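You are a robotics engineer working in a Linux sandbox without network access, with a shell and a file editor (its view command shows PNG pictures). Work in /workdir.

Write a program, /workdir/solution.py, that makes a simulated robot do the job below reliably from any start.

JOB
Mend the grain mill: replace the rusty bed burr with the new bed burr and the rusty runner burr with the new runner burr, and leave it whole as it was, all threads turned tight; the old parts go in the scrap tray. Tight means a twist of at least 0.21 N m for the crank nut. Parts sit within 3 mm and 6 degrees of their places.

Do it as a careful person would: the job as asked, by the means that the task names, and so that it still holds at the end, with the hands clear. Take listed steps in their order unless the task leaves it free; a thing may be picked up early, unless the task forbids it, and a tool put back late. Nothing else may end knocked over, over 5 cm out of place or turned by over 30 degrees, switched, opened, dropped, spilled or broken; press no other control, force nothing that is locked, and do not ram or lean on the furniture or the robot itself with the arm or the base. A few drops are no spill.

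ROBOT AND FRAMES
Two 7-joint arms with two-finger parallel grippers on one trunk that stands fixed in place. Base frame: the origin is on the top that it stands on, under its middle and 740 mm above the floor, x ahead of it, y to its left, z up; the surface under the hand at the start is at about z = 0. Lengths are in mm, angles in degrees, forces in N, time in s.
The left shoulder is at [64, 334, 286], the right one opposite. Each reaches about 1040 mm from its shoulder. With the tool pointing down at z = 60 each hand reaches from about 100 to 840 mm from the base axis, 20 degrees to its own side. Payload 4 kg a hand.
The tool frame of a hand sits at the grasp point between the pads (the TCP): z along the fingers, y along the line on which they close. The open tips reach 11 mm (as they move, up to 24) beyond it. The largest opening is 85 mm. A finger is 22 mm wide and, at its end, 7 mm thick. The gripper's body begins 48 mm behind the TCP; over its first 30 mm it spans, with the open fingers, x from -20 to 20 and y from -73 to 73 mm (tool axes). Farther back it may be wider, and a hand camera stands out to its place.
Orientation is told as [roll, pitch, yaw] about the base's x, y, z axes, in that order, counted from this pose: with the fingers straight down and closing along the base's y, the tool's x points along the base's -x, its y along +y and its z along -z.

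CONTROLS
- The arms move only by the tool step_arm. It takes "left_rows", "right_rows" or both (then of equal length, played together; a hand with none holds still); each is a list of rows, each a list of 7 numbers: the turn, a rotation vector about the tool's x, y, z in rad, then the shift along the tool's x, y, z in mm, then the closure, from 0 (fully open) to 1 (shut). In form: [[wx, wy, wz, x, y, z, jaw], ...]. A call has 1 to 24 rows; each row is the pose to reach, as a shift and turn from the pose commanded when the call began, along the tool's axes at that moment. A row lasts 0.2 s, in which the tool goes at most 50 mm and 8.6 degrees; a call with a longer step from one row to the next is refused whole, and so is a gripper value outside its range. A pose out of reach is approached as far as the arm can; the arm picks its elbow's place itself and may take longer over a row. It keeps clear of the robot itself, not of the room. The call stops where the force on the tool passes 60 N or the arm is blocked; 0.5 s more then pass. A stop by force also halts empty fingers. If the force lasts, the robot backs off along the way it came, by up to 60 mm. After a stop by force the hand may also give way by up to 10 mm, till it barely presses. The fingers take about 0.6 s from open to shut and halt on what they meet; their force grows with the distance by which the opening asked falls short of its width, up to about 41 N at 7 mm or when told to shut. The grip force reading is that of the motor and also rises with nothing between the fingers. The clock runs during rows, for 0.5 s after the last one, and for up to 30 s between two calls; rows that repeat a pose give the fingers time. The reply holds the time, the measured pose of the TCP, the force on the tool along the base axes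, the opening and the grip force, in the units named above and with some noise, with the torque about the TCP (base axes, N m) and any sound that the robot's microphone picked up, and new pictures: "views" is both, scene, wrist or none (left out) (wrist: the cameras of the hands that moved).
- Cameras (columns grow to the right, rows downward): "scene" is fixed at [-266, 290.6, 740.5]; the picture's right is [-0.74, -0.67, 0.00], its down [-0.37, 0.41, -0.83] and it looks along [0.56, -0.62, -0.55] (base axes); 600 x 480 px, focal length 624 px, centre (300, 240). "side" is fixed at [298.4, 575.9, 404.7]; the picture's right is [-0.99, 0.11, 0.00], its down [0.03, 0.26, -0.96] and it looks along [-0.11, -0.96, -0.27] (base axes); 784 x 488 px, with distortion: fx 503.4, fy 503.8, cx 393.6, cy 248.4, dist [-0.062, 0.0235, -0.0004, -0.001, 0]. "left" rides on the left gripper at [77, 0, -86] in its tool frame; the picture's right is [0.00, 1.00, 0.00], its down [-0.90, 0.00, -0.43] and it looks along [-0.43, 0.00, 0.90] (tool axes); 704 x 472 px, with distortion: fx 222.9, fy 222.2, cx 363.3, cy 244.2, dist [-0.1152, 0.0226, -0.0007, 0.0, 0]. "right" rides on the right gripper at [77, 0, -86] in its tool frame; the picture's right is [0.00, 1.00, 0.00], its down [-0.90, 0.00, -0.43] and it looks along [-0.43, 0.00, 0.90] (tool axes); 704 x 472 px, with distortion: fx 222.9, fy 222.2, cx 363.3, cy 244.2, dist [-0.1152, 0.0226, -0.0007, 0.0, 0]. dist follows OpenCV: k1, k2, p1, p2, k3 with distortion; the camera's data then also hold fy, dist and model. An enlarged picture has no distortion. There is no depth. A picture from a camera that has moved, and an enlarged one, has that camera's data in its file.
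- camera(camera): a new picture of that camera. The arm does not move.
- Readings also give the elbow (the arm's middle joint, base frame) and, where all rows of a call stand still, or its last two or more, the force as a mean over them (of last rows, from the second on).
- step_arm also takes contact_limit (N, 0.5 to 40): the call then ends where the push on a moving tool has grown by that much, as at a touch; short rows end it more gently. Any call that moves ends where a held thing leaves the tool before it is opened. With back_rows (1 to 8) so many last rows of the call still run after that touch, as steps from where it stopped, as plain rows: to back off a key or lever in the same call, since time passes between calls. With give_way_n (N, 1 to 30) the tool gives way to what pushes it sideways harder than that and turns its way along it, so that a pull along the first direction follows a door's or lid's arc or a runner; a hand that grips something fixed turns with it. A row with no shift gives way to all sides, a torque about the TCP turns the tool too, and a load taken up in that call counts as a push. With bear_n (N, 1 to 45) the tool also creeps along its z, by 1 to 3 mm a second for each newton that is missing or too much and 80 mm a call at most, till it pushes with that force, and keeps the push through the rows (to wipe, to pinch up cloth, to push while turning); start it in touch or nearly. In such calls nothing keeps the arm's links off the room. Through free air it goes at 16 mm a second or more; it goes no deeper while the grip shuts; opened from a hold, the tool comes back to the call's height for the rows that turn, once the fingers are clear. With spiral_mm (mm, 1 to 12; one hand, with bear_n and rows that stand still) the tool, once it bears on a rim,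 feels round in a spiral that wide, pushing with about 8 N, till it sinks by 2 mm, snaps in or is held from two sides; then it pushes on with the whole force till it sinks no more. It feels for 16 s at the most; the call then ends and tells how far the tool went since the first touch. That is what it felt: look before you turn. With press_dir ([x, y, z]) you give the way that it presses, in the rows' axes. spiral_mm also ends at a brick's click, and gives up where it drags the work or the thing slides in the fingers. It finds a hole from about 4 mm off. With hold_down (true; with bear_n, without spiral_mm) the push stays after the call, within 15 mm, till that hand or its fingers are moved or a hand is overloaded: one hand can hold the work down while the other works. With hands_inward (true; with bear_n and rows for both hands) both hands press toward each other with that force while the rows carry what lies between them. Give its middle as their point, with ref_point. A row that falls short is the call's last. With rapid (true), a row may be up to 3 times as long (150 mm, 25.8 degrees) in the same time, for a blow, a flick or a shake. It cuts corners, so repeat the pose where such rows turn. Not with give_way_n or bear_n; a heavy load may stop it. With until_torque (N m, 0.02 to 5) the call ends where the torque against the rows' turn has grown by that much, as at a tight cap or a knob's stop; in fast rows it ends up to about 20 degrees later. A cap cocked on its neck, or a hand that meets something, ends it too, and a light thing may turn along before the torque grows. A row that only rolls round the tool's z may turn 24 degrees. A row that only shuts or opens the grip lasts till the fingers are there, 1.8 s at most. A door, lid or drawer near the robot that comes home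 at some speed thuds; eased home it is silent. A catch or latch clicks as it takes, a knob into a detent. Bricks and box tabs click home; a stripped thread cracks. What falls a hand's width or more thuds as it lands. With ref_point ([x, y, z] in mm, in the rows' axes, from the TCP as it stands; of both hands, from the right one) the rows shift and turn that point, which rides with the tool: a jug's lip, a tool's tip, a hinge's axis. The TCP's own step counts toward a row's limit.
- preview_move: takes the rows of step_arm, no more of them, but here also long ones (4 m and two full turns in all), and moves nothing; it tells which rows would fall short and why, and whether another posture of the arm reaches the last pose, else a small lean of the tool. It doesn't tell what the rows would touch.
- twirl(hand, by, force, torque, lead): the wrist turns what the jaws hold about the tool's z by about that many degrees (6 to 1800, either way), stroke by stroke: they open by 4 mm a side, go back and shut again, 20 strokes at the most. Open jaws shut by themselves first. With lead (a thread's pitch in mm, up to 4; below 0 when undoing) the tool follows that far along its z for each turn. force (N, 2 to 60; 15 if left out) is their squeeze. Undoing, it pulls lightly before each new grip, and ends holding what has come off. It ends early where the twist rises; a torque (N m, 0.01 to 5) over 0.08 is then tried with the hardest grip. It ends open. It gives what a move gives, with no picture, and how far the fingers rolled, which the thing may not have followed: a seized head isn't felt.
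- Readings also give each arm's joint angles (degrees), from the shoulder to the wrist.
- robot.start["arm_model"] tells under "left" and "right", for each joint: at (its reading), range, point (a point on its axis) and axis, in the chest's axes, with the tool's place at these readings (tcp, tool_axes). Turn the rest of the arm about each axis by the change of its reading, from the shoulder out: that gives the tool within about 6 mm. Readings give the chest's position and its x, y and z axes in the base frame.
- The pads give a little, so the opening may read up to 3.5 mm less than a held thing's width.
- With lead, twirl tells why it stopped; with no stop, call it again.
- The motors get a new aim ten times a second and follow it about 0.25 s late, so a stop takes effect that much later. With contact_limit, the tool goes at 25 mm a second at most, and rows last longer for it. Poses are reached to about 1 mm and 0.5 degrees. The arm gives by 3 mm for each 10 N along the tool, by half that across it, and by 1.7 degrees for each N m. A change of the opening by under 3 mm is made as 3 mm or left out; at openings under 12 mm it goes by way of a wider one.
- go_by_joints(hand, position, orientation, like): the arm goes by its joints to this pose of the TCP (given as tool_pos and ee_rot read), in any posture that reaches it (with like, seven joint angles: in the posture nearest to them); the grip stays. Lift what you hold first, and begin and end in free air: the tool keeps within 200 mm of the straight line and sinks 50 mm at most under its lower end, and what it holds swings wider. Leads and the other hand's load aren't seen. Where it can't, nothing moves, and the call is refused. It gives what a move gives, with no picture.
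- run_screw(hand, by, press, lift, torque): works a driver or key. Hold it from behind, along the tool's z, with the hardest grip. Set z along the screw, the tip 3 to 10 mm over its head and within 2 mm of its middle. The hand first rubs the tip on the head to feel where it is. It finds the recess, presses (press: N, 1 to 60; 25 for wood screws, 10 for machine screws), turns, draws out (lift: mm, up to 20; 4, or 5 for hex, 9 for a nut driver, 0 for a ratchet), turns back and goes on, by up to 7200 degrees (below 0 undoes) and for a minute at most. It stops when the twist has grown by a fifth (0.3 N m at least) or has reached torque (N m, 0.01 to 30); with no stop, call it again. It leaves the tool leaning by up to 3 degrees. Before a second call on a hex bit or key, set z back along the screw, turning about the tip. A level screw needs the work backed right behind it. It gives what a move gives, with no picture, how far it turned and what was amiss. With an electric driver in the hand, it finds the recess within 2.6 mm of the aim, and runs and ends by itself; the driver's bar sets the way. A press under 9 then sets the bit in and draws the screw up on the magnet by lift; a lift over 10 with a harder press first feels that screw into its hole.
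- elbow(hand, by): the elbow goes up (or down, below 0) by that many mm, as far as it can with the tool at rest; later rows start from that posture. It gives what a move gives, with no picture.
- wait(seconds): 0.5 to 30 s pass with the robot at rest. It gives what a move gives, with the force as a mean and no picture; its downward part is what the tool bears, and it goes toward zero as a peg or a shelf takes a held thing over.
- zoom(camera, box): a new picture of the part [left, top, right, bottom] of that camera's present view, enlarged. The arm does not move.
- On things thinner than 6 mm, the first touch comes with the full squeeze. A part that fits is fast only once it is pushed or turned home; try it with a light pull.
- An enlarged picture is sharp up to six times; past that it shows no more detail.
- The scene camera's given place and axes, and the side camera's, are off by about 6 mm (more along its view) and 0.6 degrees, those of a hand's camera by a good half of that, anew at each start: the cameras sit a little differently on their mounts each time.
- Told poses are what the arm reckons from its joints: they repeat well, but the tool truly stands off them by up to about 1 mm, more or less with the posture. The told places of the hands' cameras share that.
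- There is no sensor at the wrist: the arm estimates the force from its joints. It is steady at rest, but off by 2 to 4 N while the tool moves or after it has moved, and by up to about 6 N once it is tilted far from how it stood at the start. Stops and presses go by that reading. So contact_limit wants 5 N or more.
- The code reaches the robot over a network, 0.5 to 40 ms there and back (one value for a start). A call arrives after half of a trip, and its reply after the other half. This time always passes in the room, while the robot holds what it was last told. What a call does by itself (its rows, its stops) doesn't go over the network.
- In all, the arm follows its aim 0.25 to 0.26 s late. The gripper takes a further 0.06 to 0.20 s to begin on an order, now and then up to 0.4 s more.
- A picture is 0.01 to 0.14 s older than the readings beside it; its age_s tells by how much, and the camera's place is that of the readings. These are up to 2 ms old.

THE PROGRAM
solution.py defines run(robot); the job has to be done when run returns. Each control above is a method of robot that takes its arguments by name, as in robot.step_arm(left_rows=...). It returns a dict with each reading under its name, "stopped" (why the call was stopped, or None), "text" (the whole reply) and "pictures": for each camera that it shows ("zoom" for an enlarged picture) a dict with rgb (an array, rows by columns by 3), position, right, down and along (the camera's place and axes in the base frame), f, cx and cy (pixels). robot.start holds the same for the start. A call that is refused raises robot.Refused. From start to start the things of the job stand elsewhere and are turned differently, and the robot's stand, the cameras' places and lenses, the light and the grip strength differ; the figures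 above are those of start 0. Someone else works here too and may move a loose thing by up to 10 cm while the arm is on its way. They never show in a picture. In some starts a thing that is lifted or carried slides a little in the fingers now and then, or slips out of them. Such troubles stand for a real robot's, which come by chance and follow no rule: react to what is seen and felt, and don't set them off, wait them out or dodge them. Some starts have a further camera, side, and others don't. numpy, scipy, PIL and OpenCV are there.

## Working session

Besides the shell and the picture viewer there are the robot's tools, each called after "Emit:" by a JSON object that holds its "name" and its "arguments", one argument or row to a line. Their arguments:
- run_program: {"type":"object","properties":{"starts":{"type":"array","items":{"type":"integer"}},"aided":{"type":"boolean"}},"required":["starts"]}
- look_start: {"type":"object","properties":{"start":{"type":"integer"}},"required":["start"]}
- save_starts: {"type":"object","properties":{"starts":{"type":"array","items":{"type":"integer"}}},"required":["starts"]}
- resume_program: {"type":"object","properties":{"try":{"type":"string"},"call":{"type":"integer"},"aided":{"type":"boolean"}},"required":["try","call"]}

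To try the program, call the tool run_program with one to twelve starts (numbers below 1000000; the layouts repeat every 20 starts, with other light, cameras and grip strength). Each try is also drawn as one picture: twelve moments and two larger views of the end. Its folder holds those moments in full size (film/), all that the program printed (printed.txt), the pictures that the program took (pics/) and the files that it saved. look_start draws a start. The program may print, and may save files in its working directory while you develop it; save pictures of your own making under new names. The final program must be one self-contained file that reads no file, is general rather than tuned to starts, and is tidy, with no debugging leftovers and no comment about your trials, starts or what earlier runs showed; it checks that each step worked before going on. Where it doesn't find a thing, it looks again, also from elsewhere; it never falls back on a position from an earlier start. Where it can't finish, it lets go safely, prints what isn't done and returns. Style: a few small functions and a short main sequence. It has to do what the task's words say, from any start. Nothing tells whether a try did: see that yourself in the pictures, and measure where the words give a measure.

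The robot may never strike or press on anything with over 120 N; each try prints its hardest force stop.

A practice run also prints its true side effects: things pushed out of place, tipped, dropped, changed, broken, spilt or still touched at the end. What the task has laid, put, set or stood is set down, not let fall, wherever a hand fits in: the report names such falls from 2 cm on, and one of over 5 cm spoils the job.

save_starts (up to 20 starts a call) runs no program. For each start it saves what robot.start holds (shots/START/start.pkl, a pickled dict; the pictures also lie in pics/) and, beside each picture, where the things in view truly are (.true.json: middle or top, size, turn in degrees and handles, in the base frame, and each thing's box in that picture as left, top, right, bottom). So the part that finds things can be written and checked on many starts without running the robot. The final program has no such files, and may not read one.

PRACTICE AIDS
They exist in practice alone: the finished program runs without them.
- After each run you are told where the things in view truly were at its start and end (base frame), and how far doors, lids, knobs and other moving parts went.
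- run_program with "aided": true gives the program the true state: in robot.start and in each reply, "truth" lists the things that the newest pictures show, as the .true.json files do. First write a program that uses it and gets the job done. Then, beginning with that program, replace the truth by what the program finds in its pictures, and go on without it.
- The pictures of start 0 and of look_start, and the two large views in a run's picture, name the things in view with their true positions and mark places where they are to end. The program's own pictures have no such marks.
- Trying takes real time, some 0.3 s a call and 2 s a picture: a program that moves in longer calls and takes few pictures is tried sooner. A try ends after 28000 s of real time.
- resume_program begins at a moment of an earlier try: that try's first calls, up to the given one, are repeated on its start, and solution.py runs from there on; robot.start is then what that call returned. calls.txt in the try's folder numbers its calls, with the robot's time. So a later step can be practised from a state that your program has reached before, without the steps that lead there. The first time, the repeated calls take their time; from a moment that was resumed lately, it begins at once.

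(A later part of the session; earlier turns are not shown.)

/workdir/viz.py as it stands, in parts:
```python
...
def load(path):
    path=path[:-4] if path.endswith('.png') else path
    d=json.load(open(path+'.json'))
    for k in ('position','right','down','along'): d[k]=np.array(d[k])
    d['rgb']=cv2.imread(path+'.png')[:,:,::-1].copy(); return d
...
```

```bash
cd /workdir && ls -la && cat lib1.py && nproc && free -g
```

```text
total 96
drwxr-xr-x  7 agent agent 4096 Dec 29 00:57 .
drwxr-xr-x 22 root  root  4096 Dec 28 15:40 ..
-rw-r--r--  1 agent agent 1648 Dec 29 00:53 calib_test.py
-rw-r--r--  1 agent agent 1138 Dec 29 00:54 dims.py
-rw-r--r--  1 agent agent 1129 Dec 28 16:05 ex1.py
-rw-r--r--  1 agent agent 1358 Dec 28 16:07 ex2.py
-rw-r--r--  1 agent agent  409 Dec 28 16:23 ex3.py
-rw-r--r--  1 agent agent 1029 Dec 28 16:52 ex4.py
-rw-r--r--  1 agent agent 2752 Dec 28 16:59 ex5.py
-rw-r--r--  1 agent agent 1923 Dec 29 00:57 ex6.py
-rw-r--r--  1 agent agent 2760 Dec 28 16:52 lib0.py
-rw-r--r--  1 agent agent 4684 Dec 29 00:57 lib1.py
-rw-r--r--  1 agent agent  789 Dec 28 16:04 mont.py
drwxr-xr-x  2 agent agent 4096 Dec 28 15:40 pics
drwxr-xr-x 22 agent agent 4096 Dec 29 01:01 runs
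drwxr-xr-x 22 agent agent 4096 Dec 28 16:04 shots
-rw-r--r--  1 agent agent 6607 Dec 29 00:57 solution.py
drwxr-xr-x  3 agent agent 4096 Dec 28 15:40 start0
-rw-r--r--  1 agent agent  559 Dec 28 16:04 summ.py
drwxr-xr-x  2 agent agent 4096 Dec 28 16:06 tmp
-rw-r--r--  1 agent agent  890 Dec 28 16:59 viz.py
import numpy as np, cv2, time
from scipy.spatial.transform import Rotation as Rot
T0=time.time()
R0=np.diag([-1.,1,-1])
def rpy(r,p,y): return Rot.from_euler('xyz',[r,p,y],degrees=True).as_matrix()@R0
def wrap(a,period=360): return (a+period/2)%period-period/2
def ori(h,tilt=0): return rpy(0,tilt,h+180)
def unit(h): return np.array([np.cos(np.radians(h)),np.sin(np.radians(h)),0])
class Arm:
    budget=150
    def __init__(s,robot,side):
        s.r=robot; s.side=side; s.last=robot.start; s.jaw=float(np.clip(1-robot.start[side+'_grip_width']/85,0,1))
        s.sh=np.array([60,330 if side=='left' else -330,286.])
        if robot.start[side+'_finger_force']>8: s.jaw=1.0
        q=s.get('joint angles'); sg=1 if side=='left' else -1
        h=s.get('ee_rot')[2]+180
        s.h=s.az(s.p)-sg*(q[6]+q[4]*np.cos(np.radians(q[5])))
        s.h+=wrap(h-s.h)
    def get(s,k): return s.last[s.side+'_'+k]
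    def az(s,p): return np.degrees(np.arctan2(p[1]-s.sh[1],p[0]-s.sh[0]))
    @property
    def p(s): return np.array(s.get('tool_pos'),float)
    @property
    def R(s): return rpy(*s.get('ee_rot'))
    @property
    def F(s): return np.array(s.get('contact_force'),float)
    def show(s,tag=''):
        print(s.side[0],tag,'[%.0f]'%(time.time()-T0),'t',s.last['t'],'p',s.get('tool_pos'),'r',s.get('ee_rot'),'F',s.get('contact_force'),'T',s.get('wrist_torque'),'w',s.get('grip_width'),'gf',s.get('finger_force'),'q',[int(v) for v in s.get('joint angles')],(s.last['stopped'] or ''),flush=True)
    def sync(s,r):
        s.last=r; s.h+=wrap(s.get('ee_rot')[2]+180-s.h); return r
    def step(s,rows,**k):
        if s.last['t']>s.budget: raise RuntimeError('budget')
        return s.sync(s.r.step_arm(**{s.side+'_rows':[list(map(float,r)) for r in rows]},**k))
    def go(s,p=None,h=None,tilt=None,w=None,v=48,hold=0,wrapit=True,**k):
        p=s.p if p is None else np.array(p,float)
        tilt=s.get('ee_rot')[1] if tilt is None else tilt
        if h is None: h=s.h
        elif wrapit: h=s.az(p)+wrap(h-s.az(p))
        if w is not None: s.jaw=1-w/85
        for _ in range(3):
            p0,Ra,h0,t0=s.p,s.R,s.h,s.get('ee_rot')[1]
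            n=max(1,int(np.ceil(np.linalg.norm(p-p0)/v)),int(np.ceil(np.hypot(h-h0,tilt-t0)/8)))
            m=min(n,24-hold)
            rows=[[*Rot.from_matrix(Ra.T@ori(h0+(h-h0)*i/n,t0+(tilt-t0)*i/n)).as_rotvec(),*(Ra.T@(p-p0)*i/n),s.jaw] for i in range(1,m+1)]
            s.h=h0+(h-h0)*m/n
            s.step(rows+[rows[-1]]*hold,**k)
            if m==n or s.last['stopped']: return s.last
    def fine(s,p,h=None,tilt=None,**k):
        s.go(p,h,tilt,**k)
        for i in range(2):
            if np.linalg.norm(s.p-p)>0.6: s.go(p,h,tilt,wrapit=k.get('wrapit',True))
    def grip(s,w,n=1):
        s.jaw=1-w/85; return s.step([[0,0,0,0,0,0,s.jaw]]*n)
    def roll(s,deg,dz=0,hold=0,per=24,**k):
        n=int(np.ceil(abs(deg)/per))
        rows=[[0,0,np.radians(deg)*i/n,0,0,dz*i/n,s.jaw] for i in range(1,n+1)]
        s.h-=deg
        return s.step(rows+[rows[-1]]*hold,**k)
    def cam(s):
        R=s.R
        return dict(position=s.p+R@[77,0,-86],right=R@[0,1,0],down=R@[-.902,0,-.432],along=R@[-.432,0,.902],f=222.9,fy=222.2,cx=363.3,cy=244.2,dist=[-0.1152,0.0226,-0.0007,0,0])
    def zoom(s,P,r,tag=''):
        c=s.cam(); uv=proj(c,np.array(P)+r*np.array([[1,0,0],[-1,0,0],[0,1,0],[0,-1,0],[0,0,1],[0,0,-1]]))
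        a=np.maximum(uv.min(0),0); b=np.minimum(uv.max(0),[703,471])
        z=s.r.zoom(camera=s.side,box=[int(a[0]),int(a[1]),int(b[0]),int(b[1])])
        print('ZOOM',tag,s.side,z['pictures']['zoom']['position'].tolist(),z.get(s.side+'_tool_pos'),s.get('tool_pos'),s.get('ee_rot'),flush=True)
        return z
def proj(pic,P):
    P=np.atleast_2d(P)-np.array(pic['position'])
    x=P@np.array(pic['right']);y=P@np.array(pic['down']);z=P@np.array(pic['along'])
    x=x/z;y=y/z
    if pic.get('dist') is not None:
        k1,k2,p1,p2,k3=pic['dist'];r2=x*x+y*y;g=1+k1*r2+k2*r2*r2+k3*r2**3
        x,y=x*g+2*p1*x*y+p2*(r2+2*x*x),y*g+p1*(r2+2*y*y)+2*p2*x*y
    return np.stack([pic['cx']+pic['f']*x,pic['cy']+pic.get('fy',pic['f'])*y],1)
def zoomat(robot,cam,pic,P,half):
    u,v=proj(pic,P)[0]
    return robot.zoom(camera=cam,box=[int(u-half),int(v-half),int(u+half),int(v+half)])
def tr(r,only=''):
    for t in r.get('truth',[]):
        if t and 'centre' in t and t['name'] not in('mill leaflet','scrap tray','votive candle') and only in t['name']: print('    ',t['name'],t['centre'],t['yaw'],t['tilt'])
def truth(r): return {t['name']:t for t in r['truth'] if 'centre' in t}
def extra(r):
    print('   |',' | '.join(l for l in r['text'].split('\n') if not l.startswith(('left_','right_','chest','t:'))))
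2
               total        used        free      shared  buff/cache   available
Mem:               3           0           3           0           0           3
Swap:              0           0           0
```

```bash
cd /workdir && head -c 5000 runs/007_start0/printed.txt; echo; cat viz.py; cat calib_test.py; cat mont.py
```

```text
r park [15] t 3.9 p [248.9, -600.3, 449.7] r [-0.1, 0.1, 124.9] F [1.6, 0.6, 1.3] T [-0.32, 0.12, -0.05] w 85.1 gf 0.2 q [-21, 2, 35, 78, -1, 99, 2] 
l survey [28] t 7.8 p [257.8, 132.0, 419.8] r [0.1, 0.2, 135.2] F [1.0, -1.9, 0.2] T [0.23, 0.1, 0.19] w 85.1 gf 0.1 q [50, -4, 4, 90, 0, 94, 0] 
l view [38] t 9.9 p [188.9, -179.7, 328.4] r [-0.2, -0.3, 104.3] F [0.4, 0.6, -1.4] T [-0.15, 0.04, 0.04] w 85.1 gf 0.0 q [71, 30, -7, 61, 4, 88, -2] 
ZOOM cal left [206.9, -253.9, 413.8] None [188.9, -179.7, 328.4] [-0.2, -0.3, 104.3]
l view [49] t 11.9 p [189.8, -179.9, 251.1] r [0.1, 35.1, 104.1] F [-0.2, 1.4, -0.8] T [-0.32, -0.13, 0.06] w 85.1 gf 0.2 q [68, 13, -7, 113, 6, 17, -5] 
ZOOM cal left [192.5, -192.1, 365.2] None [189.8, -179.9, 251.1] [0.1, 35.1, 104.1]
l view [69] t 15.4 p [189.9, -180.0, 239.3] r [0.1, 0.1, 14.2] F [0.8, -0.2, -0.5] T [-0.01, 0.04, 0.09] w 85.1 gf 0.1 q [56, 37, -35, 73, 21, 76, 74] 
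ZOOM cal left [115.2, -198.3, 325.4] None [189.9, -180.0, 239.3] [0.1, 0.1, 14.2]
l view [87] t 18.6 p [178.2, -131.4, 239.7] r [-0.3, 0.1, 104.5] F [0.3, -2.0, -0.6] T [0.25, -0.04, 0.02] w 85.1 gf 0.0 q [65, 26, -15, 85, 7, 68, -6] 
ZOOM cal left [196.6, -205.2, 325.9] None [178.2, -131.4, 239.7] [-0.3, 0.1, 104.5]
l view [105] t 21.7 p [189.0, -180.3, 239.3] r [0.0, -0.2, -165.8] F [0.3, 0.0, -1.0] T [0.05, -0.04, 0.01] w 85.1 gf 0.0 q [78, 32, 5, 74, -3, 73, -87] 
ZOOM cal left [263.6, -160.8, 325.1] None [189.0, -180.3, 239.3] [0.0, -0.2, -165.8]
PREVIEW [200, 0, 240] 0.5 {'stopped': None, 'every row is in reach': '', 'truth': [{'name': 'new bed burr', 'centre': [305.0, -182.0, 6.0], 'size': [58.0, 58.0, 12.0], 'yaw': -132.0, 'tilt': 0, 'foot_top_z': [0.0, 12.0]}, {'name': 'new runner burr', 'centre': [311.0, -84.0, 34.0], 'size': [58.0, 58.0, 68.0], 'yaw': -96.0, 'tilt': 0, 'foot_top_z': [0.0, 68.0]}, {'name': 'mill hopper', 'centre': [190.0, -180.0, 120.0], 'size': [78.0, 78.0, 77.0], 'yaw': -90.0, 'tilt': 0, 'foot_top_z': [81.0, 158.0]}, {'name': 'mill crank', 'centre': [190.0, -221.0, 182.0], 'size': [112.0, 30.0, 40.0], 'yaw': -90.0, 'tilt': 0, 'foot_top_z': [162.0, 202.0]}, {'name': 'crank nut', 'centre': [190.0, -180.0, 181.0], 'size': [29.0, 29.0, 15.0], 'yaw': -90.0, 'tilt': 0, 'foot_top_z': [174.0, 189.0]}, {'name': 'rusty runner burr', 'centre': [190.0, -180.0, 138.0], 'size': [58.0, 58.0, 68.0], 'yaw': -90.0, 'tilt': 0, 'foot_top_z': [104.0, 172.0]}, {'name': 'scrap tray', 'top': [230.0, -470.0, 4.0], 'size': [194.0, 114.0], 'yaw': -90.0}, {'name': 'mill leaflet', 'centre': [475.0, -85.0, 133.0], 'size': [420.0, 193.0, 265.0], 'yaw': -85.0, 'tilt': 0, 'foot_top_z': [0.0, 265.0]}, {'name': 'scrap tray', 'centre': [230.0, -470.0, 11.0], 'size': [200.0, 120.0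, 22.0], 'yaw': -90.0, 'tilt': 0, 'foot_top_z': [0.0, 22.0]}, {'name': 'votive candle', 'centre': [320.0, 100.0, 20.0], 'size': [38.0, 38.0, 40.0], 'yaw': 101.0, 'tilt': 0, 'foot_top_z': [0.0, 40.0]}], 'pictures': {}} every row is in reach
PREVIEW [9, -130, 30] 1.6 {'stopped': None, 'left hand would fall short': "row 1 (row 1: the arm would meet the robot's body; short by 29.0 mm and 11.0 degrees; no clear posture reaches the last pose from here; it does with the tool turned by [11.0, 9.0, -6.0] degrees about the base axes)", 'truth': [{'name': 'new bed burr', 'centre': [305.0, -182.0, 6.0], 'size': [58.0, 58.0, 12.0], 'yaw': -132.0, 'tilt': 0, 'foot_top_z': [0.0, 12.0]}, {'name': 'new runner burr', 'centre': [311.0, -84.0, 34.0], 'size': [58.0, 58.0, 68.0], 'yaw': -96.0, 'tilt': 0, 'foot_top_z': [0.0, 68.0]}, {'name': 'mill hopper', 'centre': [190.0, -180.0, 120.0], 'size': [78.0, 78.0, 77.0], 'yaw': -90.0, 'tilt': 0, 'foot_top_z': [81.0, 158.0]}, {'name': 'mill crank', 'centre': [190.0, -221.0, 182.0], 'size': [112.0, 30.0, 40.0], 'yaw': -90.0, 'tilt': 0, 'foot_top_z': [162.0, 202.0]}, {'name': 'crank nut', 'centre': [190.0, -180.0, 181.0], 'size': [29.0, 29.0, 15.0], 'yaw': -90.0, 'tilt': 0, 'foot_top_z': [174.0, 189.0]}, {'name': 'rusty runner burr', 'centre': [190.0, -180.0, 138.0], 'size': [58.0, 58.0, 68.0], 'yaw': -90.0, 'tilt': 0, 'foot_top_z': [104.0, 172.0]}, {'name': 'scrap tray', 'top': [230.0, -470.0, 4.0], 'size': [194.0, 114.0], 'yaw': -90.0}, {'name': 'mill leaflet', 'centre': [475.0, -85.0, 133.0], 'size': [420.0, 193.0, 265.0], 'yaw': -85.0, 'tilt': 0, 'foot_top_z': [0.0, 265.0]}, {'name': 'scrap tray', 'centre': [230.0, -470.0, 11.0], 'size': [200.0, 120.0, 22.0], 'yaw': -90.0, 'tilt': 0, 'foot_top_z': [0.0, 22.0]}, {'name': 'votive candle', 'centre':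 [320.0, 100.0, 20.0], 'size': [38.0, 38.0, 40.0], 'yaw': 101.0, 'tilt': 0, 'foot_top_z': [0.0, 40.0]}], 'pictures': {}} left hand would fall short: row 1 (row 1: the arm would meet the robot's body; short by 29.0 mm and 11.0 degrees; no clear posture reaches the last pose from here; it does with the tool turned by [11.0, 9.0, -6.0] degrees about the base axes)
PREVIEW [120, 280, 30] 2.5 {'stopped': None, 'left hand would fall short': 'row 1 (row 1: joint 4 at its end (
import json, cv2, numpy as np
from lib0 import proj
def load(path):
    path=path[:-4] if path.endswith('.png') else path
    d=json.load(open(path+'.json'))
    for k in ('position','right','down','along'): d[k]=np.array(d[k])
    d['rgb']=cv2.imread(path+'.png')[:,:,::-1].copy(); return d
def circ(c,r,n=48):
    a=np.linspace(0,2*np.pi,n); return np.array(c)+np.stack([r*np.cos(a),r*np.sin(a),0*a],1)
def rect(c,a,b,yaw=0):
    t=np.radians(yaw);R=np.array([[np.cos(t),-np.sin(t),0],[np.sin(t),np.cos(t),0],[0,0,1]])
    return np.array(c)+np.array([[a,b,0],[-a,b,0],[-a,-b,0],[a,-b,0],[a,b,0]])@R.T/2
def draw(pic,curves,s=1,col=(0,255,255)):
    im=cv2.resize(pic['rgb'][:,:,::-1],None,fx=s,fy=s,interpolation=cv2.INTER_CUBIC)
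    for c in curves:
        uv=(proj(pic,c)+0.5)*s-0.5
        cv2.polylines(im,[np.round(uv*16).astype(np.int32)],False,col,1,cv2.LINE_AA,4)
    return im
import glob, sys, numpy as np, cv2, json
from scipy.optimize import least_squares
from scipy.spatial.transform import Rotation as Rot
from viz import *
def axes(p): return np.stack([p['right'],p['down'],p['along']],1)
def corr(p,c):
    q=dict(p); A=axes(p); q['position']=p['position']+A@c[:3]; B=A@Rot.from_rotvec(np.radians(c[3:6])).as_matrix()
    q['right'],q['down'],q['along']=B.T; return q
def tip(p,N):
    im=p['rgb'].astype(np.float32); mn=im.min(2); mx=im.max(2)
    m=((mn>0.7*mx)&(mx>70)).astype(np.uint8)
    m=cv2.morphologyEx(m,cv2.MORPH_OPEN,np.ones((9,9),np.uint8))
    n,l,st,c=cv2.connectedComponentsWithStats(m)
    u=proj(p,N)[0]
    i=min([i for i in range(1,n) if st[i,4]>300],key=lambda i:np.linalg.norm(c[i]-u))
    d=np.linalg.norm(p['position']-N)
    return c[i],st[i,2]/p['f']*((N-p['position'])@p['along'])
def calib(run,M,verbose=True):
    fs=sorted(glob.glob(f'runs/{run}/pics/*zoom.png'))[:8]
    P=[load(f) for f in fs]; N=np.array([*M,189.])
    U=[tip(p,N) for p in P]
    def res(x,prior=True):
        r=[(proj(corr(p,x[:6]),x[6:])[0]-u)/p['f']*np.linalg.norm(p['position']-N)/0.2 for p,(u,_) in zip(P,U)]
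        return np.concatenate(r+[x[:3]/3.5,x[3:6]/0.35,[(x[8]-189)/3]])
    s=least_squares(res,np.r_[np.zeros(6),N])
    if verbose:
        print(run,np.round(s.x,2),'dia',np.round([u[1] for u in U],1)); print('  res mm',np.round(s.fun[:16]*0.2,2)); print('  sd',np.round(np.sqrt(np.diag(np.linalg.inv(s.jac.T@s.jac))),2))
    return s.x
if __name__=='__main__':
    for run,M in [('006_start0',(190,-180)),('006_start7',(240,-130)),('006_start11',(340,70)),('006_start13',(190,-80))]: calib(run,M)
import sys, cv2, numpy as np
def mont(files, cols, out, w=None, labels=None):
    ims=[cv2.imread(f) if isinstance(f,str) else f for f in files]
    if w: ims=[cv2.resize(i,(w,int(i.shape[0]*w/i.shape[1])),interpolation=cv2.INTER_AREA) for i in ims]
    H=max(i.shape[0] for i in ims); W=max(i.shape[1] for i in ims)
    rows=(len(ims)+cols-1)//cols
    M=np.zeros((rows*H,cols*W,3),np.uint8)
    for k,i in enumerate(ims):
        i=i.copy()
        if labels: cv2.putText(i,str(labels[k]),(5,20),0,0.7,(0,0,255),2)
        M[k//cols*H:k//cols*H+i.shape[0],k%cols*W:k%cols*W+i.shape[1]]=i
    cv2.imwrite(out,M)
if __name__=='__main__':
    out=sys.argv[1]; cols=int(sys.argv[2]); w=int(sys.argv[3]) or None
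    fs=sys.argv[4:]
    mont(fs,cols,out,w,[f.split('/')[-1][:-4] for f in fs])
```

```bash
cd /workdir && grep -a PREVIEW runs/007_start0/printed.txt | sed -e "s/'truth': \[.*'pictures': {}}//" | cut -c1-500; grep -av PREVIEW runs/007_start0/printed.txt | tail -25 | cut -c1-260; cat ex6.py
```

```text
PREVIEW [200, 0, 240] 0.5 {'stopped': None, 'every row is in reach': '',  every row is in reach
PREVIEW [9, -130, 30] 1.6 {'stopped': None, 'left hand would fall short': "row 1 (row 1: the arm would meet the robot's body; short by 29.0 mm and 11.0 degrees; no clear posture reaches the last pose from here; it does with the tool turned by [11.0, 9.0, -6.0] degrees about the base axes)",  left hand would fall short: row 1 (row 1: the arm would meet the robot's body; short by 29.0 mm and 11.0 degrees; no clear posture reaches the last pose from here; it does with the tool turned by [11.0, 9.0,
PREVIEW [120, 280, 30] 2.5 {'stopped': None, 'left hand would fall short': 'row 1 (row 1: joint 4 at its end (1 is at the shoulder); short by 158.0 mm and 23.0 degrees; no clear posture reaches the last pose from here)',  left hand would fall short: row 1 (row 1: joint 4 at its end (1 is at the shoulder); short by 158.0 mm and 23.0 degrees; no clear posture reaches the last pose from here)
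PREVIEW [230, -470, 30] 3.5 {'stopped': None, 'left hand would fall short': 'row 1 (row 1: joint 4 at its end (1 is at the shoulder); short by 110.0 mm and 29.0 degrees; no clear posture reaches the last pose from here; it does with the tool turned by [-30.0, -5.0, 0.0] degrees about the base axes)',  left hand would fall short: row 1 (row 1: joint 4 at its end (1 is at the shoulder); short by 110.0 mm and 29.0 degrees; no clear posture reaches the last pose from here; it does with the tool turn
l tighten [205] t 32.0 p [189.8, -179.4, 201.7] r [-0.2, 0.0, 140.4] F [1.1, 3.7, -1.3] T [0.21, 0.06, 0.2] w 28.3 gf 25.4 q [72, 34, -6, 78, 4, 67, -39] 
l grip [215] t 32.9 p [189.8, -179.5, 201.7] r [-0.2, 0.0, 140.4] F [1.2, 3.8, -1.3] T [0.15, 0.08, 0.17] w 28.3 gf 39.8 q [71, 34, -6, 78, 4, 67, -39] 
l tighten [226] t 33.8 p [190.3, -179.9, 201.8] r [-0.3, 0.5, 136.1] F [2.4, 1.0, -0.5] T [0.24, -0.01, 0.22] w 27.9 gf 38.4 q [71, 34, -7, 78, 5, 66, -35] 
   | left joints allow a turn about the tool's z of: [250.0, -170.0]
l tighten [236] t 34.7 p [190.5, -180.1, 201.8] r [-0.2, 0.1, 131.6] F [1.8, 3.1, -0.5] T [0.07, 0.07, 0.64] w 28.3 gf 39.2 q [70, 34, -8, 78, 5, 67, -31] 
   | left joints allow a turn about the tool's z of: [240.0, -180.0]
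l tighten [246] t 35.6 p [190.6, -180.3, 201.8] r [-0.3, 0.3, 126.5] F [2.9, 1.3, -0.4] T [-0.08, -0.03, 0.56] w 28.9 gf 41.0 q [70, 34, -9, 78, 6, 67, -27] 
   | left joints allow a turn about the tool's z of: [240.0, -180.0]
l tighten [257] t 36.5 p [190.2, -179.7, 201.8] r [-0.3, 0.2, 120.9] F [2.5, 2.7, 0.0] T [0.11, -0.1, 0.3] w 28.9 gf 40.7 q [69, 34, -11, 78, 7, 67, -22] 
   | left joints allow a turn about the tool's z of: [230.0, -190.0]
l tighten [267] t 37.5 p [190.2, -180.0, 201.8] r [-0.5, 0.3, 116.0] F [3.2, 1.8, -0.5] T [0.09, 0.1, 0.37] w 28.9 gf 40.6 q [68, 34, -12, 78, 8, 67, -18] 
   | left joints allow a turn about the tool's z of: [230.0, -190.0]
l tighten [276] t 38.4 p [190.4, -180.3, 201.8] r [-0.2, 0.1, 110.6] F [3.5, 1.1, -1.0] T [0.05, -0.02, 0.14] w 28.3 gf 39.8 q [67, 35, -13, 78, 8, 67, -13] 
   | left joints allow a turn about the tool's z of: [220.0, -200.0]
l tighten [287] t 39.3 p [190.5, -180.3, 201.9] r [-0.4, 0.3, 106.0] F [3.6, -0.3, -1.0] T [-0.05, 0.06, 0.31] w 27.9 gf 38.8 q [67, 35, -14, 78, 9, 67, -9] 
   | left joints allow a turn about the tool's z of: [220.0, -200.0]
l tighten [298] t 40.2 p [190.4, -179.9, 201.9] r [-0.3, -0.2, 101.4] F [2.3, 1.4, -0.5] T [0.16, -0.04, 0.66] w 28.3 gf 38.5 q [66, 35, -16, 77, 10, 68, -5] 
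   | left joints allow a turn about the tool's z of: [210.0, -210.0]
l tighten [307] t 41.1 p [190.5, -180.4, 201.9] r [-0.1, 0.1, 96.3] F [4.1, -0.3, -1.2] T [0.13, 0.0, 0.52] w 28.9 gf 40.7 q [65, 35, -17, 78, 11, 67, 0] 
   | left joints allow a turn about the tool's z of: [210.0, -210.0]
l tighten [317] t 42.0 p [190.3, -179.9, 201.8] r [-0.3, 0.0, 90.8] F [3.3, 1.2, -0.8] T [0.13, -0.01, 0.33] w 28.9 gf 40.6 q [64, 35, -18, 78, 12, 67, 4] 
   | left joints allow a turn about the tool's z of: [200.0, -220.0]
ZOOM nut left [190.6, -256.3, 287.5] None [190.3, -179.9, 201.8] [-0.3, 0.0, 90.8]
     mill crank [190.0, -221.0, 182.0] -90.0 0
     crank nut [190.0, -180.0, 182.0] -90.0 0
def run(robot):
    L=Arm(robot,'left'); Rr=Arm(robot,'right'); T=truth(robot.start); Z=np.array([0,0,1.])
    M=np.array(T['crank nut']['centre'])*[1,1,0]; N=M+189*Z
    pol=lambda A,az,r,z: A.sh*[1,1,0]+r*unit(az)+z*Z
    Rr.go(pol(Rr,-55,330,450),-55,0,views='wrist'); Rr.show('park')
    L.go(pol(L,-45,280,420),-45,0,views='wrist'); L.show('survey')
    az=L.az(M)
    for turn,z,off,tilt in [(0,330,0,0),(0,250,0,35),(-90,240,0,0),(0,240,-50,0),(90,240,0,0)]:
        L.go(M+z*Z+off*unit(az+turn),az+turn,tilt,hold=1,views='wrist'); L.show('view'); L.zoom(N,25,'cal')
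    t=time.time()
    def prev(p,h,tilt):
        r=robot.preview_move(left_rows=[[*Rot.from_matrix(L.R.T@ori(h,tilt)).as_rotvec(),*(L.R.T@(np.array(p)-L.p)),0]])
        print('PREVIEW',p,'%.1f'%(time.time()-t),{k:v for k,v in r.items() if k!='text'},r['text'][:600])
    key=tuple(T['new bed burr']['centre'][:2])
    if key==(305,-182):
        prev([200,0,240],-60,0); prev([9,-130,30],-90,35); prev([120,280,30],-60,0); prev([230,-470,30],-80,0)
        L.go(M+240*Z,az+60,0,w=42); L.fine(M+201.5*Z,az+60,0); L.zoom(N,25,'nut')
        L.grip(23,2); L.show('grip')
        for k in range(6): L.roll(4,hold=1); L.show('tighten')
        L.grip(0,2); L.show('grip')
        for k in range(10): L.roll(5,hold=1); L.show('tighten'); extra(L.last)
        tr(L.zoom(N,25,'nut'),'crank')
    if key==(157,74):
        L.go(M+240*Z,az,0,w=42); L.fine(M+201.5*Z,az,0)
        L.grip(23,2); L.show('grip')
        for k in range(5): L.roll(-4,hold=1); L.show('loosen')
        L.roll(-60); L.show('loosen'); tr(L.zoom(N,25,'nut'),'crank')
        L.roll(120,per=6,until_torque=0.3,hold=2); L.show('tighten'); tr(L.zoom(N,25,'nut'),'crank')
        L.roll(-70); L.show('loosen'); tr(L.zoom(N,25,'nut'),'crank')
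        L.sync(robot.twirl(hand='left',by=200,force=20,lead=1.25,torque=0.35)); L.show('twirl'); extra(L.last); tr(L.zoom(N,25,'nut'),'crank')
```

```bash
cd /workdir && python3 - <<'E'
import pickle,json
d=pickle.load(open('shots/0/start.pkl','rb'))
print(d.keys())
print(json.dumps(d['arm_model'],default=str)[:3000])
E
python3 mont.py tmp/m.png 2 700 shots/0/pics/000_scene.png shots/0/pics/000_left.png runs/007_start0/pics/$(ls runs/007_start0/pics | grep png | sed -n 6p) runs/007_start0/pics/$(ls runs/007_start0/pics | grep png | sed -n 7p); ls runs/007_start0/pics | grep png
```

```text
dict_keys(['stopped', 'text', 't', 'left_tool_pos', 'left_ee_rot', 'left_contact_force', 'left_wrist_torque', 'left_grip_width', 'left_finger_force', 'left_joint angles', 'left_elbow', 'right_tool_pos', 'right_ee_rot', 'right_contact_force', 'right_wrist_torque', 'right_grip_width', 'right_finger_force', 'right_joint angles', 'right_elbow', 'chest position', 'chest axes', 'pictures', 'arm_model'])
{"left": {"at": [48.61, 28.52, -6.04, 43.37, 3.11, 108.08, 127.03], "range": [[-175.0, 175.0], [-126.0, 126.0], [-175.0, 175.0], [2.0, 145.0], [-175.0, 175.0], [-117.0, 117.0], [-175.0, 175.0]], "point": [[60.0, 330.0, -128.3], [64.0, 333.6, 0.0], [135.2, 262.4, 184.9], [196.5, 183.3, 370.1], [310.6, 21.5, 435.5], [371.0, -59.0, 468.7], [371.3, -59.3, 301.2]], "axis": [[0.0, 0.0, -1.0], [0.7503, 0.6611, 0.0], [0.3157, -0.3582, 0.8787], [0.8072, 0.5881, -0.0502], [0.572, -0.7583, 0.3127], [0.7981, 0.6026, 0.0014], [0.0026, -0.0011, -1.0]], "slides": [false, false, false, false, false, false, false], "tcp": [371.7, -59.4, 159.2], "tool_axes": [[-1.0, -0.0003, -0.0026], [-0.0003, 1.0, -0.0011], [0.0026, -0.0011, -1.0]]}, "right": {"at": [-2.69, 5.86, 31.09, 80.27, -3.05, 94.71, -146.59], "range":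 [[-175.0, 175.0], [-126.0, 126.0], [-175.0, 175.0], [2.0, 145.0], [-175.0, 175.0], [-117.0, 117.0], [-175.0, 175.0]], "point": [[60.0, -330.0, -128.3], [59.7, -335.4, 0.0], [80.9, -342.7, 209.3], [105.9, -338.5, 418.3], [282.8, -447.5, 435.0], [371.1, -505.5, 443.7], [371.2, -505.3, 276.2]], "axis": [[0.0, 0.0, 1.0], [0.0469, 0.9989, 0.0], [-0.102, 0.0048, -0.9948], [0.5533, 0.8313, -0.0527], [-0.8321, 0.5486, -0.0819], [0.5505, 0.8349, 0.0002], [0.0, -0.0003, 1.0]], "slides": [false, false, false, false, false, false, false], "tcp": [371.2, -505.2, 134.2], "tool_axes": [[-1.0, -0.0001, 0.0], [-0.0001, 1.0, 0.0003], [0.0, 0.0003, -1.0]]}}
000_left.png
000_right.png
000_scene.png
000_side.png
001_right.png
002_left.png
004_left.png
005_zoom.png
006_left.png
007_zoom.png
008_left.png
010_zoom.png
011_left.png
012_zoom.png
013_left.png
015_zoom.png
024_zoom.png
046_zoom.png
```

View /workdir/tmp/m.png

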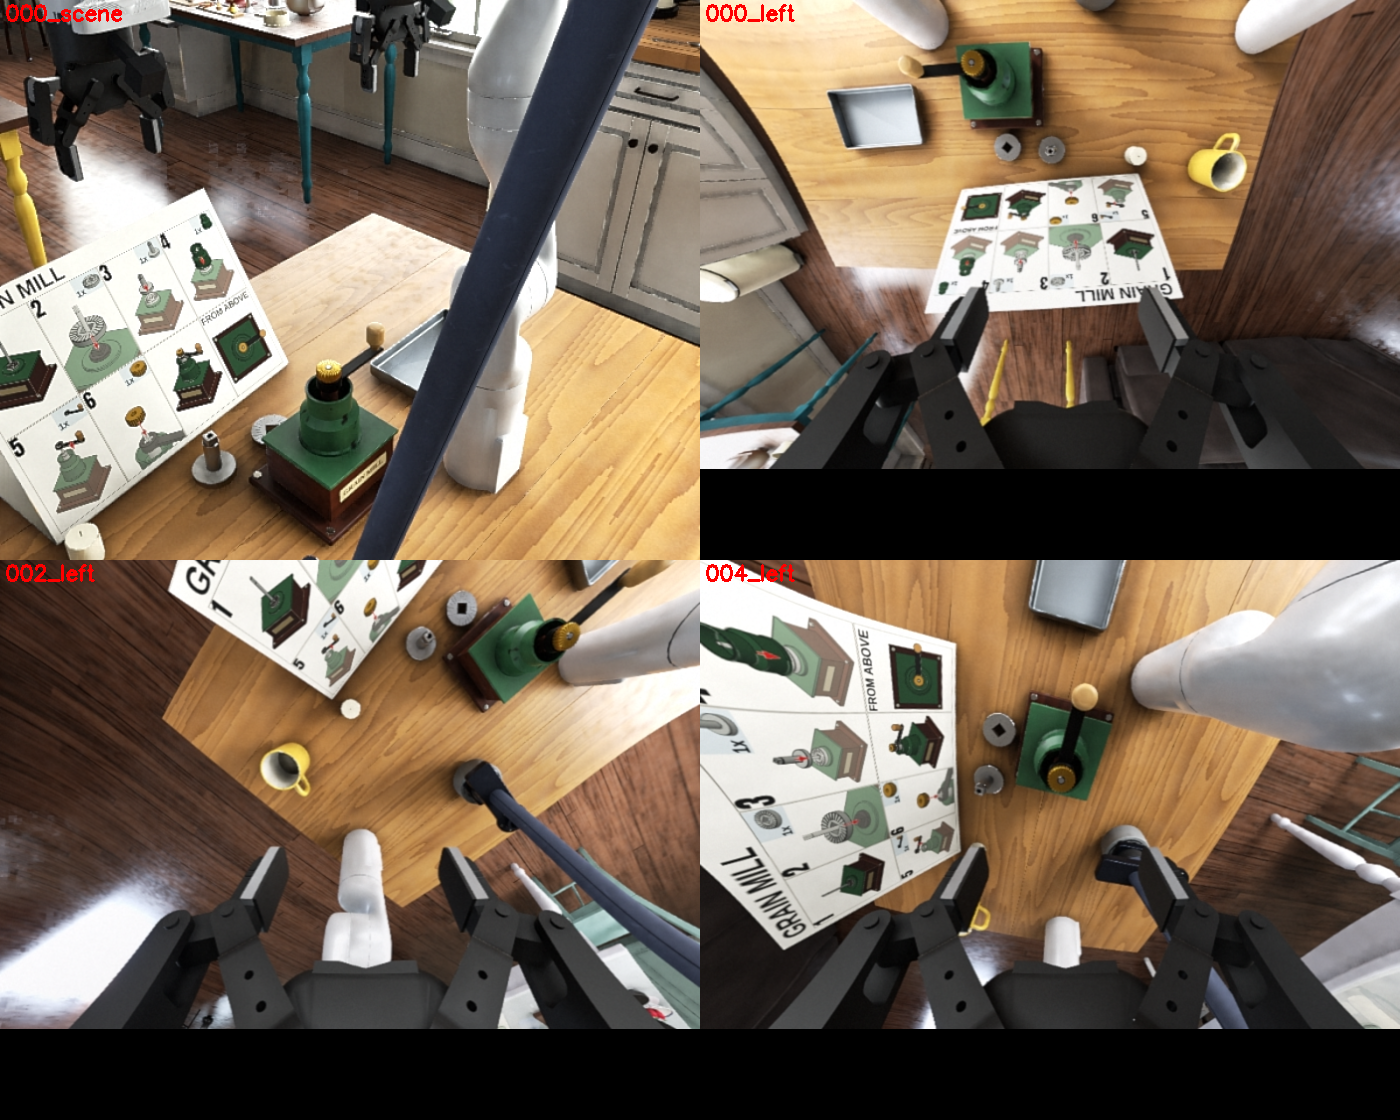

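```bash
cd /workdir && grep -a ZOOM runs/006_start11/printed.txt | cut -c1-40 | awk '{print $2}' | tr '\n' ' '; ls runs/006_start11/pics/*zoom.png | tr '\n' ' '; python3 mont.py tmp/m.png 4 400 $(ls runs/006_start11/pics/*zoom.png | tail -n +8) runs/002_start0/pics/014_zoom.png runs/002_start0/pics/015_zoom.png; ls runs/006_start11/film | head -20
```

```text
cal cal cal cal cal cal cal nut nut nut crank crank crank crank hopper hopper hopper hopper runner runs/006_start11/pics/005_zoom.png runs/006_start11/pics/007_zoom.png runs/006_start11/pics/010_zoom.png runs/006_start11/pics/012_zoom.png runs/006_start11/pics/014_zoom.png runs/006_start11/pics/017_zoom.png runs/006_start11/pics/019_zoom.png runs/006_start11/pics/021_zoom.png runs/006_start11/pics/077_zoom.png runs/006_start11/pics/084_zoom.png runs/006_start11/pics/088_zoom.png runs/006_start11/pics/091_zoom.png runs/006_start11/pics/094_zoom.png runs/006_start11/pics/101_zoom.png runs/006_start11/pics/104_zoom.png runs/006_start11/pics/109_zoom.png runs/006_start11/pics/111_zoom.png runs/006_start11/pics/118_zoom.png runs/006_start11/pics/121_zoom.png runs/006_start11/pics/122_zoom.png 00_0s.png
01_17s.png
02_30s.png
03_49s.png
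04_62s.png
05_76s.png
06_89s.png
07_103s.png
08_116s.png
09_136s.png
10_153s.png
11_167s.png
```

View /workdir/tmp/m.png

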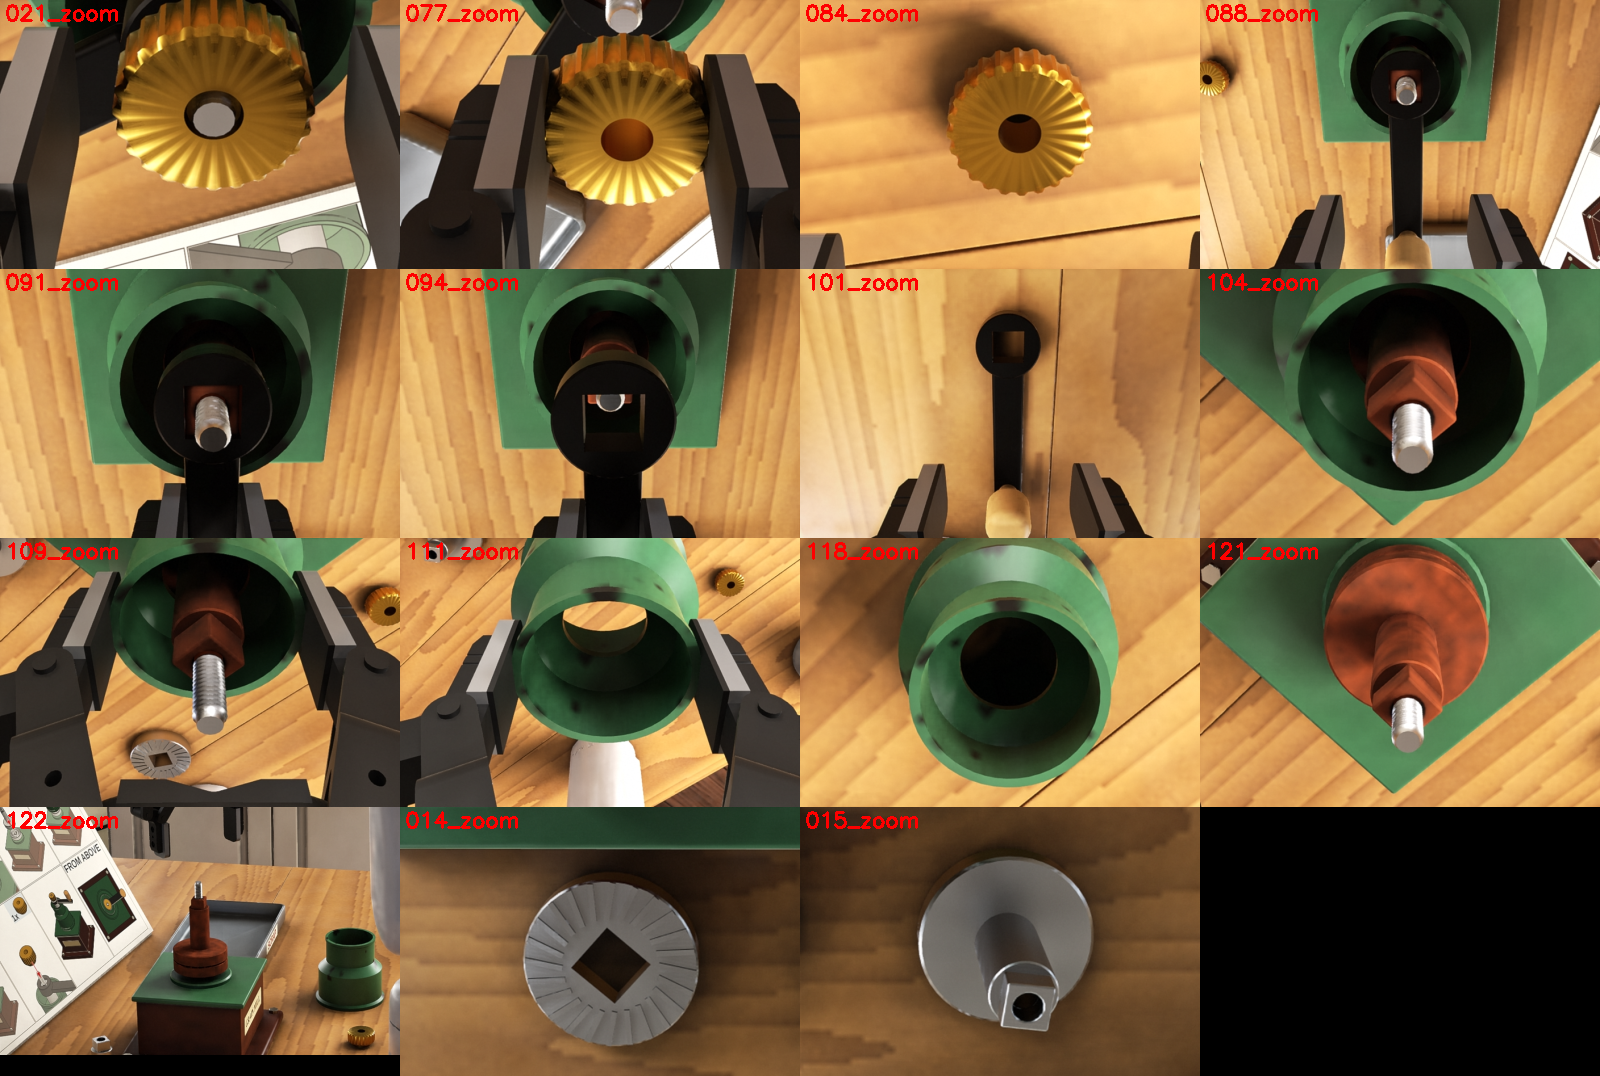

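```bash
cd /workdir && ls runs/007_start4/film; python3 mont.py tmp/m.png 3 520 runs/007_start4/film/0[4579]*.png runs/006_start11/film/08*.png runs/006_start11/film/10*.png
```

```text
00_0s.png
01_0s.png
02_8s.png
03_8s.png
04_8s.png
05_15s.png
06_15s.png
07_22s.png
08_22s.png
09_22s.png
10_22s.png
11_22s.png
```

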